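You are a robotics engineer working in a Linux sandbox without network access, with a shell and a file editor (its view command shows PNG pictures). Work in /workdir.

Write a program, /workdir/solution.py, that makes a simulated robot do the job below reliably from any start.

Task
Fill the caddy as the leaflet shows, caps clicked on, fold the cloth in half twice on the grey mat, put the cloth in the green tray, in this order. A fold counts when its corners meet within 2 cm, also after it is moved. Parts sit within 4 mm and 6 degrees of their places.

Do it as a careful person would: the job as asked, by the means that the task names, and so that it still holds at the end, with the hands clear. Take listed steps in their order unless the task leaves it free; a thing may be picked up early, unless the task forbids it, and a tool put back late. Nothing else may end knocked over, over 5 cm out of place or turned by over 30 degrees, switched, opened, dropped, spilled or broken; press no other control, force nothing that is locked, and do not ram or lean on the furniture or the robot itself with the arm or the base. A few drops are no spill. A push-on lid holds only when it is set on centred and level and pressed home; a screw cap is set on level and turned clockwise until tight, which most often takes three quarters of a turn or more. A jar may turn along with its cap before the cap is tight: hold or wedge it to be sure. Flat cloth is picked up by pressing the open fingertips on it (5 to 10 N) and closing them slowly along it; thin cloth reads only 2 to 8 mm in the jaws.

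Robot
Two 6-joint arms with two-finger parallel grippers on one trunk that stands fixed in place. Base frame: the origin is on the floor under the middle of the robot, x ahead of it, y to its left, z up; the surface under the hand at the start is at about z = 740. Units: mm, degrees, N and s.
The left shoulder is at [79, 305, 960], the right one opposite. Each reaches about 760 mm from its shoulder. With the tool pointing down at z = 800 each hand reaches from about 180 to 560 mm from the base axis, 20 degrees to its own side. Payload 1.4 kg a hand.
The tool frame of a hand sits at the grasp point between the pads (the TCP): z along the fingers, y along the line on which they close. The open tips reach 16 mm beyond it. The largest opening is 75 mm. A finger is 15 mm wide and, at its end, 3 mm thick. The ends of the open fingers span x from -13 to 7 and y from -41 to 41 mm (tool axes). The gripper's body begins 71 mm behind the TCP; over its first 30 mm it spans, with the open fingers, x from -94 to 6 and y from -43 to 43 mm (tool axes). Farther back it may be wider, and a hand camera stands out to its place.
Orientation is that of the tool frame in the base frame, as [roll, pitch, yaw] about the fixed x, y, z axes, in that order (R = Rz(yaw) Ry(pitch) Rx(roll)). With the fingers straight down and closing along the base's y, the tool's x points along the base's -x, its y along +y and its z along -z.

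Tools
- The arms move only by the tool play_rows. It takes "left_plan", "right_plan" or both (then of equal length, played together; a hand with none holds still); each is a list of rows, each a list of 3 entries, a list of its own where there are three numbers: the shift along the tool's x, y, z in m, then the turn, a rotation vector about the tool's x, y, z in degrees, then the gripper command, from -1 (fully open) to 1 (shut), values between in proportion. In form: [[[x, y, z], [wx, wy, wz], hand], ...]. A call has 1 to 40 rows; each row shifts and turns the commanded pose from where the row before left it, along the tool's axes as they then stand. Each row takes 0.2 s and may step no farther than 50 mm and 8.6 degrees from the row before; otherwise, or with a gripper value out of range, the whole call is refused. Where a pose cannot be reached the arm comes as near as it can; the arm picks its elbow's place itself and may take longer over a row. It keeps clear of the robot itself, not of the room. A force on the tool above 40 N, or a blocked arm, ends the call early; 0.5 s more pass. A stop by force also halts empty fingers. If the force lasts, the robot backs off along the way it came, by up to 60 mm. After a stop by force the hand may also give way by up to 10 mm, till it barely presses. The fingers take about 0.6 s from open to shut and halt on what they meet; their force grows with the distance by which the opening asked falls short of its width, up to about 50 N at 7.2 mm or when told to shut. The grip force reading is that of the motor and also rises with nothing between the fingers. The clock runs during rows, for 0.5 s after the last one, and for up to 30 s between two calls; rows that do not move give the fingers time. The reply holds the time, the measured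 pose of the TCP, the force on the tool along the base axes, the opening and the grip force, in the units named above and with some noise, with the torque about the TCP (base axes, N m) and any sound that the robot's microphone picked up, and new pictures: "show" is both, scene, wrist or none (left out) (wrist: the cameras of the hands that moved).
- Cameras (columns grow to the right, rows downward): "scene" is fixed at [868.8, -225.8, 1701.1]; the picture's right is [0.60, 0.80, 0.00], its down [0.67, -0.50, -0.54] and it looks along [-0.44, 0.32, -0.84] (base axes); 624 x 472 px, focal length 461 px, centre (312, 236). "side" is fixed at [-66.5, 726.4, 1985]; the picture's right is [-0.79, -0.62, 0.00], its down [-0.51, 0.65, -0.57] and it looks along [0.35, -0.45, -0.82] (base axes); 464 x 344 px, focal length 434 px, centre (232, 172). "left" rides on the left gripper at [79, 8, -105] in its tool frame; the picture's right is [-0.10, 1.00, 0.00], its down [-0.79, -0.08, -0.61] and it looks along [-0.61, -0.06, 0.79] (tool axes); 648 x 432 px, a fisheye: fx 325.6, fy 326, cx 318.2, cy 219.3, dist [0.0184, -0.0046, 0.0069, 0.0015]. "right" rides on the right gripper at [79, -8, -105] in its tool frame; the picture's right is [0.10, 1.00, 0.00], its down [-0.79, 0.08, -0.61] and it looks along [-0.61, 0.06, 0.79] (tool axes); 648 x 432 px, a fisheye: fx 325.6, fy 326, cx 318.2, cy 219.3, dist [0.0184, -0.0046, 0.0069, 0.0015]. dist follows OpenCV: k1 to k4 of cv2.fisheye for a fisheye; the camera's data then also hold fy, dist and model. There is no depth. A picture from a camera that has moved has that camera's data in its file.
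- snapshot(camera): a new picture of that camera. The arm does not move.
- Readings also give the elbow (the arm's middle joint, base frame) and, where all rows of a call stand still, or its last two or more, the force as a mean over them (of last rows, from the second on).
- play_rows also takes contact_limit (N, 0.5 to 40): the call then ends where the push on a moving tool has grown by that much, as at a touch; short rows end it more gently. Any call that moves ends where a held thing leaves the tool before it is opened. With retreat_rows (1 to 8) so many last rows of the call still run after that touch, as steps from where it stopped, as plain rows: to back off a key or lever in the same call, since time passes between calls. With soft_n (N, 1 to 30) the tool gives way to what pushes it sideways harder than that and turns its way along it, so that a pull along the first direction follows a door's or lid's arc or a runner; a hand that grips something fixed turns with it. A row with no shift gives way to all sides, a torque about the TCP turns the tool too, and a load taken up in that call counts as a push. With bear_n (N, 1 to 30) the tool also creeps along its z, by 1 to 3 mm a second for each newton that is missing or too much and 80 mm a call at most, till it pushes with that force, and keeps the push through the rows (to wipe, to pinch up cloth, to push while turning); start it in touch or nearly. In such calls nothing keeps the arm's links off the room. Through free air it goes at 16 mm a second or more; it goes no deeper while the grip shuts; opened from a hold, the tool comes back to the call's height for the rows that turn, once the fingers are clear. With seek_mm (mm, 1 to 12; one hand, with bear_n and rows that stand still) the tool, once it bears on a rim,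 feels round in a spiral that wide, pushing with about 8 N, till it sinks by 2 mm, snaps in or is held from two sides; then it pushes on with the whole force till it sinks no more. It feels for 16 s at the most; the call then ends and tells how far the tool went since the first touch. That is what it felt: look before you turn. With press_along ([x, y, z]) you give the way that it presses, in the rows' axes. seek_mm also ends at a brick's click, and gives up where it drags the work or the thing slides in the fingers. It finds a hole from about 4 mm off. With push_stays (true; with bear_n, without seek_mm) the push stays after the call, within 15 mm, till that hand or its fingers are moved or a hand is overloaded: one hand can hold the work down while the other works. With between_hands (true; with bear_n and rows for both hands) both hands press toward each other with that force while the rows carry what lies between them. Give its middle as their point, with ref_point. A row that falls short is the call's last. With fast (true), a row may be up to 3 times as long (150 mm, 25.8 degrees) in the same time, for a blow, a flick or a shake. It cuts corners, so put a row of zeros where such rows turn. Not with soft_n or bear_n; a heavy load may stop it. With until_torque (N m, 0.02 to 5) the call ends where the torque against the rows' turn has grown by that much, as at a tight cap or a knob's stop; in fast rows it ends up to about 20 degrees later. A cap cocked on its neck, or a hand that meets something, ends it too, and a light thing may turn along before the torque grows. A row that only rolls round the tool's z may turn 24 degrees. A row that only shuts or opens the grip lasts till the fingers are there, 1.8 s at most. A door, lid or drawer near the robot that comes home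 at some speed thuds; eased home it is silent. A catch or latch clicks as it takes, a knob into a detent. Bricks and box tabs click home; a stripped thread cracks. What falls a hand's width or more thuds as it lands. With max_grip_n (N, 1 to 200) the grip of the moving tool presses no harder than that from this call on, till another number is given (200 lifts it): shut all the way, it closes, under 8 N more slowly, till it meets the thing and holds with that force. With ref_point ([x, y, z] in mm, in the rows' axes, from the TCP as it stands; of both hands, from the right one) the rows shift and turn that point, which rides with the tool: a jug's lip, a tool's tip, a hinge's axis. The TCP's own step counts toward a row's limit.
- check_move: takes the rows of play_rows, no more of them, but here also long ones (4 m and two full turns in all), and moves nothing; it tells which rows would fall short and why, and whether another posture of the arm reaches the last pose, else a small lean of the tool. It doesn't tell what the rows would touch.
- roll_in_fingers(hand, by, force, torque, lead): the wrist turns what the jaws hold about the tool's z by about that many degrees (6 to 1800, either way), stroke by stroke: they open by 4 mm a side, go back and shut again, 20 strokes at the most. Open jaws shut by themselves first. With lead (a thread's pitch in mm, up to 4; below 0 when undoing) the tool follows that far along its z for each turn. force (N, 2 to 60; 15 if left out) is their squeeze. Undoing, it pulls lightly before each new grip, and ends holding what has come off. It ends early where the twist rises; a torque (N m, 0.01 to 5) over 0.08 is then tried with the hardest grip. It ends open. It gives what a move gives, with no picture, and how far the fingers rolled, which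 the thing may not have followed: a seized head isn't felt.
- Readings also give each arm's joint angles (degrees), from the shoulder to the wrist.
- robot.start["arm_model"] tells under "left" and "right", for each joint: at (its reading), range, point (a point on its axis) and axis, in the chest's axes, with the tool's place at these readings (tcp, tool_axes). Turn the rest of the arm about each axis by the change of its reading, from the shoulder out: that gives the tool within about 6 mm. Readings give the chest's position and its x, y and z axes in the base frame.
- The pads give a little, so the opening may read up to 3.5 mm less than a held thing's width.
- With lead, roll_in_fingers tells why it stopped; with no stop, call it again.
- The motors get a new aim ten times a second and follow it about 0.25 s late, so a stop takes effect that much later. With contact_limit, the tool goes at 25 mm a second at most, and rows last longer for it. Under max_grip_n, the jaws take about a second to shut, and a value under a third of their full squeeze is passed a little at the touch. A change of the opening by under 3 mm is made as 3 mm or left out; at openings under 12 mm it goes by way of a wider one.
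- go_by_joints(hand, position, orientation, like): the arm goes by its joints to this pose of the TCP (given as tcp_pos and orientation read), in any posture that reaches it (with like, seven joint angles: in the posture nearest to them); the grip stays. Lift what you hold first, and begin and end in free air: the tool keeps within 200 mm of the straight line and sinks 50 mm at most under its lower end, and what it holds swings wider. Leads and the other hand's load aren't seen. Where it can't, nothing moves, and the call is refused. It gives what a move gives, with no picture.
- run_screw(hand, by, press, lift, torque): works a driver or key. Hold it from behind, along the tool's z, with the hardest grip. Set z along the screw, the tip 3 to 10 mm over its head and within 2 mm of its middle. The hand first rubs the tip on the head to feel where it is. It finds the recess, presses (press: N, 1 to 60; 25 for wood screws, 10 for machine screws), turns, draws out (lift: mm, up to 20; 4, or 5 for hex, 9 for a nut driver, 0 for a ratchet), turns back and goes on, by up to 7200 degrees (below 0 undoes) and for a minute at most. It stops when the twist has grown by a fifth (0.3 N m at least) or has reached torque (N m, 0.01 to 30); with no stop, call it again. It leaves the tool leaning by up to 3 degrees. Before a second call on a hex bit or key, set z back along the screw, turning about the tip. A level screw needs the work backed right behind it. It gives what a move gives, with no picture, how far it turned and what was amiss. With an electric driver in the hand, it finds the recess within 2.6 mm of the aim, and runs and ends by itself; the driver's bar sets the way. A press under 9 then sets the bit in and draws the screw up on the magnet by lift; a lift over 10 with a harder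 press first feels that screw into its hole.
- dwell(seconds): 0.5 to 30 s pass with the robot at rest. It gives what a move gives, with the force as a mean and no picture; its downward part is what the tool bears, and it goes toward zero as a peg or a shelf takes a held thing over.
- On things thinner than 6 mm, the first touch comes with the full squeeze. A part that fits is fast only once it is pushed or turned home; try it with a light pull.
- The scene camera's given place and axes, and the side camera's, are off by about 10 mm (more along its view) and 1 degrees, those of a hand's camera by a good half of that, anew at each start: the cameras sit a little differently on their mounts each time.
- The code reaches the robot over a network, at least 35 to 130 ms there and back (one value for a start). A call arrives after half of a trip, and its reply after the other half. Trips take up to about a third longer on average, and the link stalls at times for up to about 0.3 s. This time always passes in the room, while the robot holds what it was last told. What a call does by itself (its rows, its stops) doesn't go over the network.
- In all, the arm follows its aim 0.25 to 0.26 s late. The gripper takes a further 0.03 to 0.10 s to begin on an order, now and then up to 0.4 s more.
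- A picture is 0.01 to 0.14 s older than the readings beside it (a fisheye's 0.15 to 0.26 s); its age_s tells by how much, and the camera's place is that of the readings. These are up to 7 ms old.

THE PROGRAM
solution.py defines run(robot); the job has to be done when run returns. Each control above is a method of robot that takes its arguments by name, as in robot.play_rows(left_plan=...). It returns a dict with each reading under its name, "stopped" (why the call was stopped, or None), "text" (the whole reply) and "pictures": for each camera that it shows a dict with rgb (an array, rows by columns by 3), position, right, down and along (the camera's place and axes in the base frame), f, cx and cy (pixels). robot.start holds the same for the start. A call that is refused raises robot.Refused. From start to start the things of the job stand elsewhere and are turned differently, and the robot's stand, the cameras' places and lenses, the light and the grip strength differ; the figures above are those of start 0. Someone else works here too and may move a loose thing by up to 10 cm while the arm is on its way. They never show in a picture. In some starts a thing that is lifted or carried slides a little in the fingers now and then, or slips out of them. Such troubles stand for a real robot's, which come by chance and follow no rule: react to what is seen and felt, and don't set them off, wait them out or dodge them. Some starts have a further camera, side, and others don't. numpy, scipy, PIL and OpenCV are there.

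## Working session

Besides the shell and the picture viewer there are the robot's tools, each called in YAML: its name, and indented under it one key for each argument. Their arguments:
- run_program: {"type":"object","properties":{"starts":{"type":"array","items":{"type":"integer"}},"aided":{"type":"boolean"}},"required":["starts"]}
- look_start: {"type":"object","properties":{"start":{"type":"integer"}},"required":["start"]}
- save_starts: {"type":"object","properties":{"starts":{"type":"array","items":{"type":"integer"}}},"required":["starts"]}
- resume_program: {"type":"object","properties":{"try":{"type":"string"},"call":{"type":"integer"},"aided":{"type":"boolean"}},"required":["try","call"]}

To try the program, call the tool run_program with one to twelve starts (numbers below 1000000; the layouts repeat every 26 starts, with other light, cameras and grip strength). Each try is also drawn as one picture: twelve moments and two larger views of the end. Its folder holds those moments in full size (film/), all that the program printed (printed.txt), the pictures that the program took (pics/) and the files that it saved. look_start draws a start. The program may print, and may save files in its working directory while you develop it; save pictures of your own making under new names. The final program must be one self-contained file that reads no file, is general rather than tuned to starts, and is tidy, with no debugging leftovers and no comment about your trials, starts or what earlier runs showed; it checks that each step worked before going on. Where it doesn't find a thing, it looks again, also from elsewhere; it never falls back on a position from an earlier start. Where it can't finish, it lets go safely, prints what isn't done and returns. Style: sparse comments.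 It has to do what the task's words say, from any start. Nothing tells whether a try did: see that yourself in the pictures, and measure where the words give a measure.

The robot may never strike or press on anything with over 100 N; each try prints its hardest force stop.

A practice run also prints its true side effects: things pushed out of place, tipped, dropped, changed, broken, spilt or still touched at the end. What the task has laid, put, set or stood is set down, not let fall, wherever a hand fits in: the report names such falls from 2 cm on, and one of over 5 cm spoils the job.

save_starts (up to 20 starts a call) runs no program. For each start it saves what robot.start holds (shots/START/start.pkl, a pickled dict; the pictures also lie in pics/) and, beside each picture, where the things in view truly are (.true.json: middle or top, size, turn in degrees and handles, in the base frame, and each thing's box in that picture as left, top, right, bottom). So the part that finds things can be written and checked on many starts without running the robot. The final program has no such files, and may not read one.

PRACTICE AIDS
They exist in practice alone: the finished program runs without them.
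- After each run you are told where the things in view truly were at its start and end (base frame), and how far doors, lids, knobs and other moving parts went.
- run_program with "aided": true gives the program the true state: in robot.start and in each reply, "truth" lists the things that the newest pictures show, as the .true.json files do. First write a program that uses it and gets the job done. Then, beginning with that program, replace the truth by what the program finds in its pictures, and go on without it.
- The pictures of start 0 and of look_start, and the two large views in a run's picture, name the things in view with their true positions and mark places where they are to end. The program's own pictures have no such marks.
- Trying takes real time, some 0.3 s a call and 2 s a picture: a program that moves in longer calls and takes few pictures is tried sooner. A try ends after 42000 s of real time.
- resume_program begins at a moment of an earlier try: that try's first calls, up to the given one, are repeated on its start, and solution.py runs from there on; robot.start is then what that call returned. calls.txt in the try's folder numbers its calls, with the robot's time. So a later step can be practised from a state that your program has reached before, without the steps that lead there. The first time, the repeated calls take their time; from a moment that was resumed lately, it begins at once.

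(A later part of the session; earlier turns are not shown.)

View /workdir/tmp/a.png

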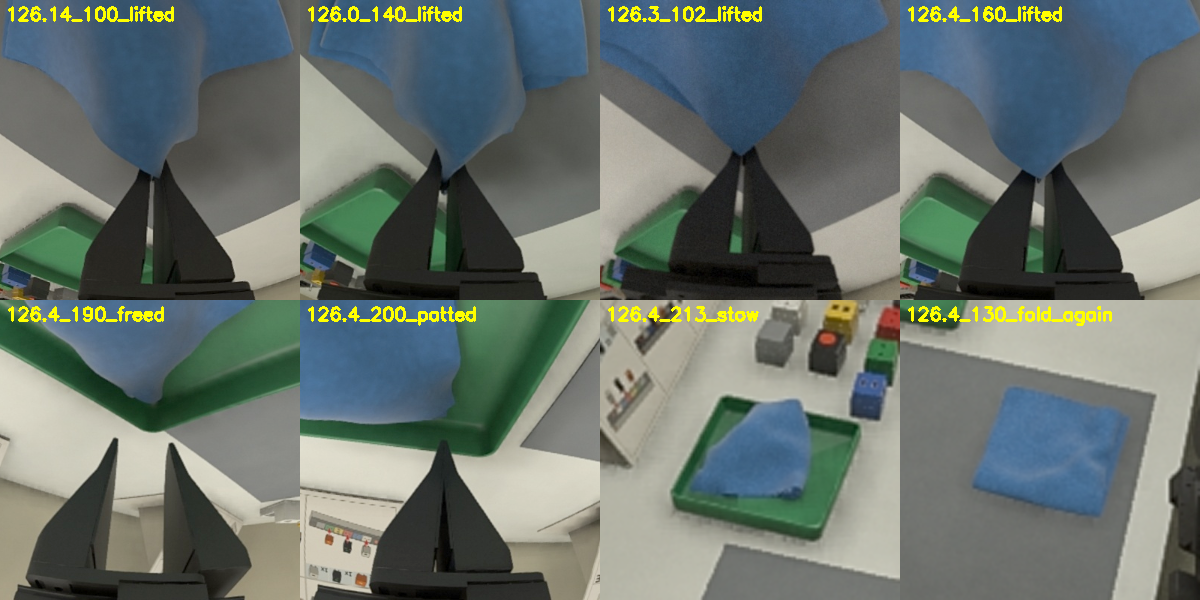

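```bash
cd /workdir && cp src/l_pinch.py dev/old7_pinch.txt && cp src/m_cloth.py dev/old7_cloth.txt
python3 - <<'E'
from ed import *
M='src/m_cloth.py';P='src/l_pinch.py'
sub(P,"THICK = {1: 1.5, 2: 2.2}","THICK = {1: 1.5, 2: 2.2, 4: 4.5}")
block(P,"\n    def straddle(",None,"")
sub(M,"def unroll(self, hinges, depth, layers):","def unroll(self, hinges, depth, layers, iron=0):")
sub(M,"low, wide, comb = 5 + 2 * layers,","low, wide, comb = min(5 + 2 * layers, 10),")
sub(M,"""        self.carry(poses((comb, 1 - low)), 4, free=False)
        self.play({arm: np.linspace(arm.order, self.bearing_on(arm, -3 * UP, TIP), 4)[1:] for arm in hinges})
""","""        if iron:
            self.carry(poses((comb, 1 - low)), 4, free=False)
            self.play({arm: np.linspace(arm.order, self.bearing_on(arm, -iron * UP, TIP), 4)[1:] for arm in hinges})
""")
sub(M,"def take_corners(self, corners):","def take_corners(self, corners, deeper):")
sub(M,"K('h', 30) - 2 * hand + more","28 + 4 * (arm is deeper) + more")
block(M,"    def fold_once(self):","        miss = (goal.inv()",'''    def stretched(self, edge, back, up, yaw):
        """Where each hand holds its corner, and the way it faces, so far back and up from the place where the held edge is to lie."""
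        return {arm: ((edge * Pose([-back - self.insets[arm][0], HAND[arm.side] * self.span / 2 + K('bias', 0), up])).p, edge.R @ heading(HAND[arm.side] * yaw)) for arm in self.arms}

    def spread(self, edge, *vias):
        self.carry({arm: [self.holding(arm, *self.stretched(edge, *via)[arm]) for via in vias] for arm in self.arms}, 12, free=False)

    def lay(self, edge, short):
        self.spread(edge, (20, 22, 45))
        self.unroll(self.stretched(edge, short, 0, 45), max(map(norm, self.insets.values())), 1)

    def turn_over(self):
        """Lays the cloth on its other face. The corners that were held then curl up, so a finger can later get under all layers."""
        self.fixtures[0] = box(-2000, 2000, -2000, 2000, 0, TABLE + 22)
        self.take_corners(self.near_corners(), self.right)
        near = self.mat * flat(max(-160, 285 - self.mat.p[0]), np.clip(-.3 * self.mat.p[1], -20, 10), 0)
        length = min(295, 625 - near.p[0])
        self.spread(near, (-130, 235, 0), (-30, 305, 0), (20, 305, 0), (-10, 272, 0), (-115, 235, 0))
        self.tell('trailed'); self.shot('trailed')  # dev
        far = near * flat(length, 0, 0)
        self.spread(far, (.6 * (length - 115), 165, 0), (.3 * (length - 115), 80, 30))
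        self.lay(far, 0)
        self.flipped = True  # dev

    def fold_once(self):
        """Both hands take the near corners, draw the cloth to the near part of the mat and lay them on the far ones."""
        goal, self.peeler = self.site()
        log('   site', (self.mat.inv() * goal).p[:2], self.peeler.side)  # dev
        self.take_corners(self.near_corners(), self.left)
        goal = goal * flat(-5, 0, 0, -5)
        corners = {arm: (goal * Pose([20, HAND[arm.side] * SIDE / 2, 0])).p for arm in self.arms}
        self.spread(goal, (50, 235, 0))
''')
block(M,"        edge = self.far_corners(corners, 40)","        self.ends =","        self.lay(self.far_corners(corners, 40), K('short', 0))\n")
s=open(M).read().replace("        move(","        self.spread(");open(M,'w').write(s)
sub(M,"                    return insets\n","                    self.insets, self.span = insets, norm(self.tip(self.left) - self.tip(self.right))\n                    return\n")
sub(M,"(35, 46, 48)","(22, 30, 40)")
block(M,"    def trailing(self",None,'''    def draping(self):
        """The place in the tray for the held corners, the way they point there, and the poses that lead to it."""
        way = rot(2, bearing(self.tray.pose.R[:, 0]) % 90 + 45) @ heading(90 * (bearing(self.tray.pose.R[:, 0]) % 90 < 45))
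        spot = level(self.tray.pose.p + K('corner', 80) * way, TABLE + 4)
        return spot, way, [self.holding(self.right, spot - back * way + up * UP, way) for back, up in K('drape', DRAPE)]

    def stow(self):
        """The right hand lifts the pack by its four corners and lays it into the tray, which it first draws within reach."""
        arm, (corner, edges) = self.right, self.stack
        self.find(self.tray)
        home = self.tray.pose.p
        excess = norm((home - SHOULDER['right'])[:2]) - 540
        if excess > 80:
            self.shift_tray(home + [-excess, np.clip(self.on_mat(0, -325)[1] - home[1], -15, 15), 0])
        self.park(self.left)
        corner, way, held = self.pick(arm, corner, edges, K('deepest', 24), 4, [-1])
        self.carry({arm: [arm.tool().shifted(22 * UP + 5 * way), self.holding(arm, level(arm.grasp + 15 * way, MAT + 50), way)]}, 12)
        self.tell('lifted', None, self.look(arm))  # dev
        if self.corners()[:, 2].min() < MAT + 25: raise Stuck('missed')  # dev
        self.carry({arm: [self.holding(arm, level(arm.grasp + on * way, MAT + up), way) for on, up in ((35, 125), (90, 210), (90, 245))]})
        spot, onward, poses = self.draping()
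        self.carry({arm: poses[:1]})
        self.tell('hung'); self.shot('hung')  # dev
        self.carry({arm: poses[1:]}, 12)
        self.unroll({arm: (spot, onward)}, 20, 4, K('iron4', 0))
        self.tell('patted', None, self.look(arm))  # dev
        if excess > 80:
            self.shift_tray(home)
''')
sub(M,"DRAPE = [(240, 250), (220, 195), (165, 140), (105, 92), (45, 45), (0, 7)]","DRAPE = [(170, 245), (170, 200), (130, 160), (80, 105), (35, 45), (15, 22)]")
sub('dev/cgo.py',"['fold_once',","['turn_over', 'fold_once',")
sub('dev/cdbg.py',"    return np.roll(C, -self.c0, 0)","    return np.roll(C, -self.c0, 0)[::-1 if hasattr(self, 'flipped') else 1]")
sub('t34.py',"for name in ('fold_once'","for name in ('turn_over', 'fold_once'")
sub('t34.py',"    def spread(s, *a): pass\n","")
sub('t34.py',"return dict(zip(s.arms, s.Q))","return dict(zip(s.arms, [s.on_mat(max(-160, 285 - s.mat.p[0]), y) for y in (154, -154)] if hasattr(s, 'flipped') else s.Q))")
sub('cz.sh',"w in('FOLD_ONCE'","w in('TURN_OVER','FOLD_ONCE'")
E
./var.sh none "[dict()]" dbg cdbg cgo; bash reach.sh | sed 's/  */ /g; s/the cloth is out of reach//; s/, .posture., .posture.//'
```

```text
0 over 33 [-20 7] left 27 gain 27 
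1 over 55 [-20 7] right 62 gain 42 tray 27 tray 27
2 over 32 [ 0 22] left 27 gain 31 
3 turn_over STUCK  ['holding'] ('left', array([604., 135., 749]), 45, -1)
4 over 32 [0 7] left 27 gain 27 
5 turn_over STUCK  ['holding'] ('left', array([563., 42., 749]), 45, -1)
6 over 27 [ 0 22] left 27 gain 27 
7 over 35 [-20 22] left 27 gain 36 
8 over 32 [0 7] left 27 gain 27 
9 over 33 [ 0 22] left 27 gain 31 
10 over 37 [0 7] left 27 gain 34 
11 over 40 [0 7] left 27 gain 34 
12 turn_over STUCK  ['holding'] ('right', array([610., -63., 749]), -45, 1)
13 over 32 [0 7] left 27 gain 27 
14 over 37 [-20 22] left 27 gain 36 tray 15 tray 15
15 turn_over STUCK  ['holding'] ('left', array([605., 94., 749]), 45, -1)
16 over 34 [20 -8] right 27 gain 27 
17 turn_over STUCK  ['holding'] ('left', array([603., 94., 749]), 45, -1)
18 over 37 [-20 22] left 27 gain 50 tray 24 tray 24
19 over 34 [ 0 22] left 27 gain 31 
20 over 38 [20 22] left 27 gain 34 
21 over 35 [-20 22] left 27 gain 36 tray 12 tray 12
22 over 44 [-20 -8] right 27 gain 45 
23 turn_over STUCK  ['holding'] ('left', array([604., 46., 749]), 45, -1)
24 over 35 [20 -8] right 27 gain 27 
25 turn_over STUCK  ['holding'] ('left', array([601., 95., 749]), 45, -1)
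```

run_program:
  starts: [0,4,14]
  aided: true

```text
start 0: the program ran to its end; ended at 369 s after 176 calls; force stops 0; side effects: wb cloth is still touched; picture: runs/127_start0/film.png
truly, at the start (base frame, mm): marker caddy middle [598.0, 318.0, 764.0], turned 62.0 degrees; black marker middle [373.0, 447.0, 755.0], turned -90.0 degrees; blue marker middle [373.0, 535.0, 755.0], turned -90.0 degrees; red marker middle [373.0, 405.0, 755.0], turned -90.0 degrees; green marker middle [373.0, 491.0, 755.0], turned -90.0 degrees; board eraser middle [590.0, 507.0, 755.0], turned 161.0 degrees; board spray bottle middle [312.0, 299.0, 798.0], turned 27.0 degrees; black marker cap middle [473.0, 379.0, 750.0], turned 96.0 degrees; blue marker cap middle [448.0, 322.0, 750.0], turned 25.0 degrees; red marker cap middle [458.0, 271.0, 750.0], turned -10.0 degrees; green marker cap middle [359.0, 366.0, 750.0], turned -173.0 degrees; cloth middle [445.0, 37.0, 744.0], its own corners [[273.0, 169.0, 741.0], [312.0, -134.0, 743.0], [617.0, -90.0, 743.0], [580.0, 196.0, 743.0]], 99% lying open; grey mat top [484.0, 45.0, 742.0], turned -90.0 degrees; tray top [589.0, -276.0, 744.0], turned -92.0 degrees
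truly, at the end (base frame, mm): marker caddy middle [598.0, 318.0, 764.0], turned 62.0 degrees; black marker middle [373.0, 447.0, 755.0], turned -90.0 degrees; blue marker middle [373.0, 535.0, 755.0], turned -90.0 degrees; red marker middle [373.0, 405.0, 755.0], turned -90.0 degrees; green marker middle [373.0, 491.0, 755.0], turned -90.0 degrees; board eraser middle [590.0, 507.0, 755.0], turned 161.0 degrees; board spray bottle middle [643.0, 362.0, 805.0], turned -66.0 degrees; black marker cap middle [473.0, 379.0, 750.0], turned 96.0 degrees; blue marker cap middle [448.0, 322.0, 750.0], turned 25.0 degrees; red marker cap middle [458.0, 271.0, 750.0], turned -10.0 degrees; green marker cap middle [359.0, 366.0, 750.0], turned -173.0 degrees; cloth middle [413.0, -44.0, 748.0], its own corners [[455.0, -83.0, 793.0], [484.0, -106.0, 746.0], [489.0, -100.0, 747.0], [478.0, -105.0, 758.0]], 26% lying open; grey mat top [484.0, 45.0, 742.0], turned -90.0 degrees; tray top [589.0, -276.0, 744.0], turned -92.0 degrees; green tray middle [589.0, -276.0, 755.0], turned -92.0 degrees; blue charging module middle [559.0, -440.0, 762.0], turned -87.0 degrees
calls 176 real 608

start 4: the program ran to its end; ended at 451 s after 211 calls; force stops 0; side effects: wb cloth is still touched; picture: runs/127_start4/film.png
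truly, at the start (base frame, mm): marker caddy middle [601.0, 348.0, 763.0], turned 131.0 degrees; black marker middle [373.0, 447.0, 755.0], turned -90.0 degrees; blue marker middle [373.0, 535.0, 755.0], turned -90.0 degrees; red marker middle [373.0, 405.0, 755.0], turned -90.0 degrees; green marker middle [373.0, 491.0, 755.0], turned -90.0 degrees; board eraser middle [580.0, 525.0, 755.0], turned 60.0 degrees; board spray bottle middle [388.0, 284.0, 798.0], turned -156.0 degrees; black marker cap middle [320.0, 331.0, 750.0], turned -85.0 degrees; blue marker cap middle [431.0, 357.0, 750.0], turned -128.0 degrees; red marker cap middle [476.0, 251.0, 751.0], turned 85.0 degrees; green marker cap middle [487.0, 554.0, 750.0], turned 136.0 degrees; cloth middle [511.0, 55.0, 744.0], its own corners [[341.0, 189.0, 743.0], [376.0, -115.0, 743.0], [681.0, -74.0, 743.0], [648.0, 213.0, 743.0]], 99% lying open; grey mat top [484.0, 45.0, 742.0], turned -90.0 degrees; tray top [662.0, -274.0, 744.0], turned -88.0 degrees
truly, at the end (base frame, mm): marker caddy middle [601.0, 348.0, 763.0], turned 131.0 degrees; black marker middle [373.0, 447.0, 755.0], turned -90.0 degrees; blue marker middle [373.0, 535.0, 755.0], turned -90.0 degrees; red marker middle [373.0, 405.0, 755.0], turned -90.0 degrees; green marker middle [373.0, 491.0, 755.0], turned -90.0 degrees; board eraser middle [580.0, 525.0, 755.0], turned 60.0 degrees; board spray bottle middle [575.0, 407.0, 804.0], turned -100.0 degrees; black marker cap middle [320.0, 331.0, 750.0], turned -85.0 degrees; blue marker cap middle [431.0, 357.0, 750.0], turned -128.0 degrees; red marker cap middle [476.0, 251.0, 751.0], turned 85.0 degrees; green marker cap middle [487.0, 554.0, 750.0], turned 136.0 degrees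; cloth middle [412.0, -19.0, 750.0], its own corners [[449.0, -64.0, 783.0], [482.0, -87.0, 748.0], [480.0, -88.0, 749.0], [455.0, -66.0, 792.0]], 27% lying open; grey mat top [484.0, 45.0, 742.0], turned -90.0 degrees; tray top [662.0, -274.0, 744.0], turned -88.0 degrees; green tray middle [662.0, -274.0, 755.0], turned -88.0 degrees; blue charging module middle [559.0, -440.0, 762.0], turned -87.0 degrees
calls 211 real 746

start 14: the program ran to its end; ended at 283 s after 124 calls; force stops 0; side effects: none; picture: runs/127_start14/film.png
truly, at the start (base frame, mm): marker caddy middle [522.0, 297.0, 763.0], turned -86.0 degrees; black marker middle [373.0, 347.0, 755.0], turned -90.0 degrees; blue marker middle [373.0, 435.0, 755.0], turned -90.0 degrees; red marker middle [373.0, 305.0, 755.0], turned -90.0 degrees; green marker middle [373.0, 391.0, 755.0], turned -90.0 degrees; board eraser middle [652.0, 215.0, 755.0], turned -85.0 degrees; board spray bottle middle [535.0, 440.0, 798.0], turned 80.0 degrees; black marker cap middle [367.0, 246.0, 750.0], turned -37.0 degrees; blue marker cap middle [290.0, 194.0, 750.0], turned 41.0 degrees; red marker cap middle [377.0, 160.0, 750.0], turned 153.0 degrees; green marker cap middle [428.0, 218.0, 750.0], turned -153.0 degrees; cloth middle [520.0, -78.0, 744.0], its own corners [[362.0, 70.0, 743.0], [370.0, -235.0, 743.0], [678.0, -221.0, 743.0], [671.0, 67.0, 743.0]], 99% lying open; grey mat top [484.0, -55.0, 742.0], turned -90.0 degrees; tray top [715.0, -398.0, 744.0], turned -92.0 degrees
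truly, at the end (base frame, mm): marker caddy middle [522.0, 297.0, 763.0], turned -86.0 degrees; black marker middle [373.0, 347.0, 755.0], turned -90.0 degrees; blue marker middle [373.0, 435.0, 755.0], turned -90.0 degrees; red marker middle [373.0, 305.0, 755.0], turned -90.0 degrees; green marker middle [373.0, 391.0, 755.0], turned -90.0 degrees; board eraser middle [654.0, 220.0, 755.0], turned -84.0 degrees; board spray bottle middle [535.0, 440.0, 798.0], turned 80.0 degrees; black marker cap middle [367.0, 246.0, 750.0], turned -37.0 degrees; blue marker cap middle [290.0, 194.0, 750.0], turned 41.0 degrees; red marker cap middle [377.0, 160.0, 750.0], turned 153.0 degrees; green marker cap middle [428.0, 218.0, 750.0], turned -153.0 degrees; cloth middle [416.0, -34.0, 745.0], its own corners [[485.0, 111.0, 743.0], [465.0, -183.0, 747.0], [481.0, -195.0, 749.0], [507.0, 103.0, 751.0]], 53% lying open; grey mat top [484.0, -55.0, 742.0], turned -90.0 degrees; tray top [715.0, -398.0, 744.0], turned -92.0 degrees; leaflet middle [867.0, 168.0, 873.0], turned -85.0 degrees
calls 124 real 498
```

```bash
cd /workdir && ./cz.sh 127; ./cv.sh 4 '127_start*/s_*trailed*' '127_start14/s_*turn*'  '127_start[04]/s_*turn*' '127_start[04]/s_*once*'
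```

```text
== 127_start0 e(0.2,-2.2) l7 z-0.8,1.2,0.9 s4.2 o1.9 e(-2.9,-1.6) r1 z1.2,1.9,1.7 s3.4 o1.9 insets [24 -19] [23 26] span 270 trailed 63 126,4,249|106,38,237|273 307 top 250 o1.9 o1.9 laid28 o1.9
TURN_OVER 78 -299,10,0|-298,-3,-9|303 291 top 13 site [0 -8] left e(-1.3,-0.7) l1 z0.6,1.0,1.0 s2.5 o1.9 e(-3.7,-1.7) r2 z0.6,1.4,1.3 s2.2 o1.7 insets [24 -25] [21 23] span 274 [-12 150] [4 -151] laid3 o1.7
FOLD_ONCE 125 -7,0,15|5,5,1|292 296 top 16 e(0.6,7.5) l9 z-0.3,2.3,1.5 s1.3 o2.1 raised 136 -48,-40,46|5,5,0|262 295 top 49 o2.1 blue 1.00 21 e(0.2,6.6) l9 z-0.1,2.6,1.7 s1.7 o2.3 raised 153 -6,6,16|6,6,0|261 256 top 58 o2.3 blue 0.00 21 inset -23 23 laid15 o2.3
FOLD_AGAIN 162 2,-6,0|5,6,1|-8,5,14|S20 xy 15 top 32 e(-1.9,-6.4) r18 z1.1,5.7,5.5 s5.1 o2.1
lifted 176 -6,1,12|5,6,1|-29,23,47|S60 xy 38 top 51 o1.5
STUCK missed
== 127_start14 e(0.3,-2.1) l1 z-0.7,0.2,0.5 s2.6 o2.2 e(-0.9,-0.2) r3 z-0.5,0.6,0.5 s1.9 o2.5 insets [20 -21] [23 25] span 272 trailed 34 130,-11,236|109,32,233|264 307 top 246 o2.0 o2.5 laid19 o2.5
TURN_OVER 48 -298,9,-10|-300,-11,-12|309 289 top 13 site [0 22] left e(-0.8,-1.9) l1 z0.2,0.7,0.5 s3.6 o1.9 e(-1.2,1.0) r2 z0.5,0.9,0.8 s2.1 o1.6 insets [23 -26] [18 22] span 285 e(-2.5,-1.7) r1 z0.1,0.6,0.5 s2.6 o2.6 insets [23 -26] [24 25] span 263 [6 168] [-15 -129] laid0 o1.8
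FOLD_ONCE 107 3,-23,14|8,-19,4|290 294 top 25 e(1.0,-5.7) l9 z1.2,3.7,3.3 s-2.5 o1.4 raised 122 -38,-50,51|11,-16,3|265 295 top 53 o1.3 blue 1.00 21
STUCK a straight move is out of reach
== 127_start4 e(0.2,-1.1) l1 z-1.1,-0.5,-0.3 s2.1 o2.1 e(-1.0,0.1) r1 z-0.3,0.5,0.5 s-0.3 o1.9 insets [22 -22] [20 22] span 274 trailed 74 127,0,237|106,40,235|266 307 top 247 o2.1 o1.9 laid24 o1.9
TURN_OVER 89 -297,-6,-12|-294,-28,-12|309 287 top 13 site [0 7] left e(0.0,-0.6) l1 z-0.5,-0.1,-0.1 s1.8 o2.5 e(-1.4,0.3) r1 z0.4,1.0,0.8 s1.6 o0.0 e(-18.4,-9.6) r1 z0.3,0.9,0.7 s-0.1 o2.1 insets [23 -24] [22 23] span 267 [-2 164] [3 -135] laid0 o1.7
FOLD_ONCE 145 -4,-7,15|-5,-5,-1|291 293 top 16 e(1.3,4.1) l11 z-1.3,1.2,0.8 s2.1 o2.1 raised 156 -43,-45,49|-4,-4,0|259 292 top 50 o2.1 blue 1.00 21 e(5.6,3.8) l11 z-0.9,1.7,0.8 s-2.2 o1.7 raised 173 -48,-44,56|0,-1,2|260 292 top 57 o1.7 blue 1.00 21 e(6.9,7.3) l11 z-1.1,1.5,0.7 s-1.4 o3.0 raised 188 -1,1,13|0,-1,2|254 251 top 52 o2.9 blue 0.00 21 inset -28 27 laid15 o2.7
FOLD_AGAIN 198 -1,-0,6|1,0,2|-24,15,2|S30 xy 30 top 37 e(2.7,-4.2) r17 z0.2,5.1,2.8 s-2.1 o1.7
lifted 211 -28,20,44|-2,-1,1|-34,22,35|S56 xy 40 top 60 o1.7
STUCK missed
```

View /workdir/tmp/a.png

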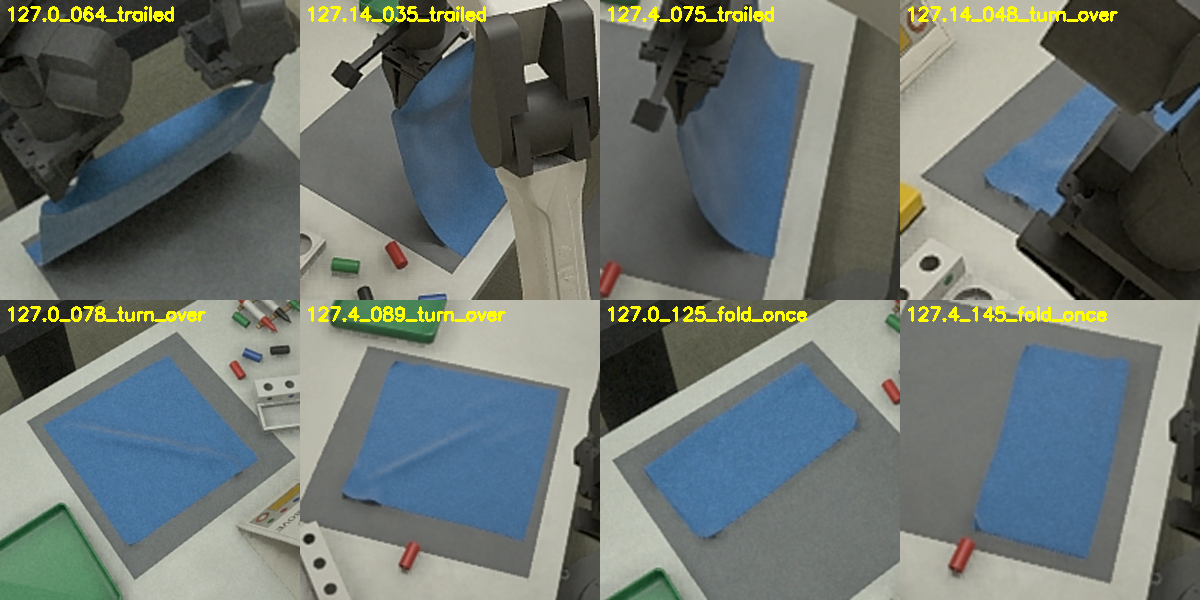

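```bash
cd /workdir && cat tr.py | head -20; cat > tz.py <<'E'
# tz.py RUN : heights of the own corners whenever they change while low
import sys;from off import *
last=None
for n,name,kw,r in load(f'runs/{sys.argv[1]}/log.pkl'):
    for t in r.get('truth') or []:
        if t['name']=='cloth':
            C=np.array(t['own_corners']);z=(C[:2,2]-742).round()
            if last is None or (np.abs(z-last).max()>=2): print(n,'t%.0f'%r.get('clock',0),z.astype(int),end='; ');last=z
E
python3 tz.py 127_start0; echo; python3 tz.py 127_start4; echo; python3 tr.py 127_start0 right 171 175;  python3 tr.py 127_start4 right 206 210
```

```text
import sys,off,numpy as np
np.set_printoptions(precision=0,suppress=True,linewidth=200)
side=sys.argv[2]; lo,hi=map(int,sys.argv[3:5])
for n,name,kw,r in off.load('runs/%s/log.pkl'%sys.argv[1]):
    if lo<=n<=hi and name!='snapshot':
        c=[t for t in r.get('truth') or [] if t['name']=='cloth']
        print(n,np.array(r[side+'_tcp_pos']),np.array(r[side+'_orientation']),r[side+'_grip_width'],*(np.array(c[0]['own_corners'])-[0,0,742] if c else []))
0 t0 [-1  1]; 48 t117 [5 1]; 50 t120 [16  1]; 61 t141 [49 34]; 62 t147 [282 270]; 63 t153 [250 238]; 65 t157 [97 79]; 66 t159 [34 19]; 67 t161 [31 13]; 69 t163 [25 13]; 70 t164 [25 15]; 71 t164 [25 13]; 72 t166 [ 3 13]; 73 t168 [1 1]; 75 t170 [ 1 10]; 120 t260 [1 7]; 122 t262 [ 1 10]; 135 t294 [ 3 10]; 137 t297 [ 1 10]; 150 t312 [ 6 10]; 152 t315 [42 10]; 154 t322 [30 10]; 155 t324 [13  7]; 156 t325 [15  7]; 157 t326 [19  3]; 158 t328 [7 1]; 160 t330 [17  3]; 171 t361 [4 1]; 173 t365 [5 4]; 175 t368 [51  4]; 
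0 t0 [1 1]; 62 t139 [4 1]; 72 t159 [35 31]; 73 t165 [276 273]; 74 t171 [238 236]; 76 t175 [84 81]; 77 t177 [26 21]; 78 t179 [19 11]; 79 t180 [11 11]; 80 t180 [15 11]; 81 t181 [13 10]; 83 t184 [16 13]; 84 t185 [11 11]; 86 t187 [13 13]; 127 t292 [ 2 13]; 130 t298 [ 7 13]; 137 t308 [ 1 13]; 139 t310 [ 1 10]; 140 t311 [1 8]; 142 t314 [ 1 10]; 185 t393 [ 4 10]; 187 t396 [38 10]; 189 t403 [28  9]; 190 t404 [8 8]; 191 t405 [10  8]; 192 t406 [7 8]; 194 t409 [6 1]; 196 t412 [7 5]; 206 t443 [6 1]; 208 t447 [7 8]; 209 t448 [6 1]; 210 t450 [41  6]; 
171 [ 486. -113.  764.] [ 171.    1. -128.] 30.0 [ 480. -104.    4.] [ 486. -107.    1.] [ 491. -101.    2.] [ 489. -114.    1.]
172 [ 485. -111.  764.] [ 171.    1. -128.] 30.0 [ 480. -104.    4.] [ 486. -107.    1.] [ 491. -101.    2.] [ 489. -114.    2.]
173 [ 471. -101.  766.] [ 162.    1. -129.] 2.1 [468. -91.   5.] [ 483. -105.    4.] [485. -97.   3.] [466. -94.   5.]
174 [ 472. -102.  768.] [ 162.    1. -130.] 1.7 [469. -91.   6.] [ 484. -105.    3.] [487. -98.   4.] [467. -94.   5.]
175 [460. -89. 814.] [ 180.   -5. -127.] 1.5 [455. -83.  51.] [ 484. -106.    4.] [ 489. -100.    5.] [ 478. -105.   16.]
206 [480. -87. 762.] [ 171.    1. -133.] 30.6 [459. -72.   6.] [484. -89.   1.] [484. -89.   2.] [482. -88.   8.]
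207 [479. -84. 762.] [ 171.    1. -132.] 30.6 [459. -72.   6.] [484. -89.   1.] [484. -89.   2.] [482. -88.   9.]
208 [471. -78. 762.] [ 163.    1. -133.] 1.7 [462. -74.   7.] [480. -84.   8.] [472. -78.   1.] [470. -78.   5.]
209 [472. -80. 763.] [ 163.    1. -134.] 1.7 [462. -74.   6.] [483. -88.   1.] [475. -81.   2.] [469. -78.   6.]
210 [457. -66. 809.] [ 180.   -1. -132.] 1.7 [449. -64.  41.] [482. -87.   6.] [480. -88.   7.] [455. -66.  50.]
```

```bash
cd /workdir && cat > cx.py <<'E'
# cx.py cols x0,y0,x1,y1 scale globs : contrast-stretched crops of wrist pictures
import glob,cv2,sys,numpy as np
from mont import mont
x0,y0,x1,y1=map(int,sys.argv[2].split(','));s=float(sys.argv[3]);F=[f for g in sys.argv[4:] for f in sorted(glob.glob('runs/'+g))[:1]];ims=[]
for f in F:
    im=cv2.imread(f)[y0:y1,x0:x1].astype(np.float32);b,g,r=np.moveaxis(im,-1,0);m=b>1.4*r;v=cv2.GaussianBlur(b+g,(0,0),.7)
    bg=cv2.GaussianBlur(v*m,(0,0),14)/np.maximum(cv2.GaussianBlur(np.float32(m),(0,0),14),1e-3)
    o=np.where(m,np.clip(140+900*(v/np.maximum(bg,1)-1),0,255),40);ims.append(cv2.resize(np.uint8(np.dstack([o]*3)),None,fx=s,fy=s,interpolation=cv2.INTER_CUBIC))
mont(ims,int(sys.argv[1]),'tmp/a.png',1,[f[5:20] for f in F])
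E
python3 cx.py 3 150,0,500,260 1.1 '126_start0/v_*stack*' '126_start3/v_*stack*' '126_start4/v_*stack*' '126_start12/v_*stack*' '126_start14/v_*stack*' '125_start3/v_*stack*'; grep -a "^laid\|^raised" runs/126_start{0,3,4,12,14}/out.txt | grep -av "laid[07] " | sed 's/  */ /g; s/runs.126_//; s/.out.txt//' | cut -c1-60
```

```text
start0:raised 112 c3 -58, 84, 42| -3, 1, 10| -7, 6, 10| 259 
start0:laid18 116 c3 -28,-148, 13| -31, 24, 22| -2, -1, 10| 
start3:raised 66 c3 -57, 96, 39| 0, -1, 1| -8, 4, 10| 255 26
start3:laid25 70 c3 -40,-138, 12| -23, 26, 17| -7, 5, 11| -2
start4:raised 118 c3 -59, 109, 40| 2, -3, 3| -5, 5, 10| 253 
start4:laid12 122 c3 -37,-125, 12| -18, 26, 14| -0, 1, 10| -
start12:raised 121 c3 -60, 97, 44| 1, -2, -3| -6, 3, 9| 255 
start12:laid20 125 c3 -35,-135, 18| -25, 24, 14| 0, -7, 8| -
start14:raised 65 c3 -57, 124, 41| 1, -1, 2| -5, 4, 10| 253 
start14:laid27 69 c3 -36,-107, 14| -23, 28, 17| -2, 3, 11| -
```

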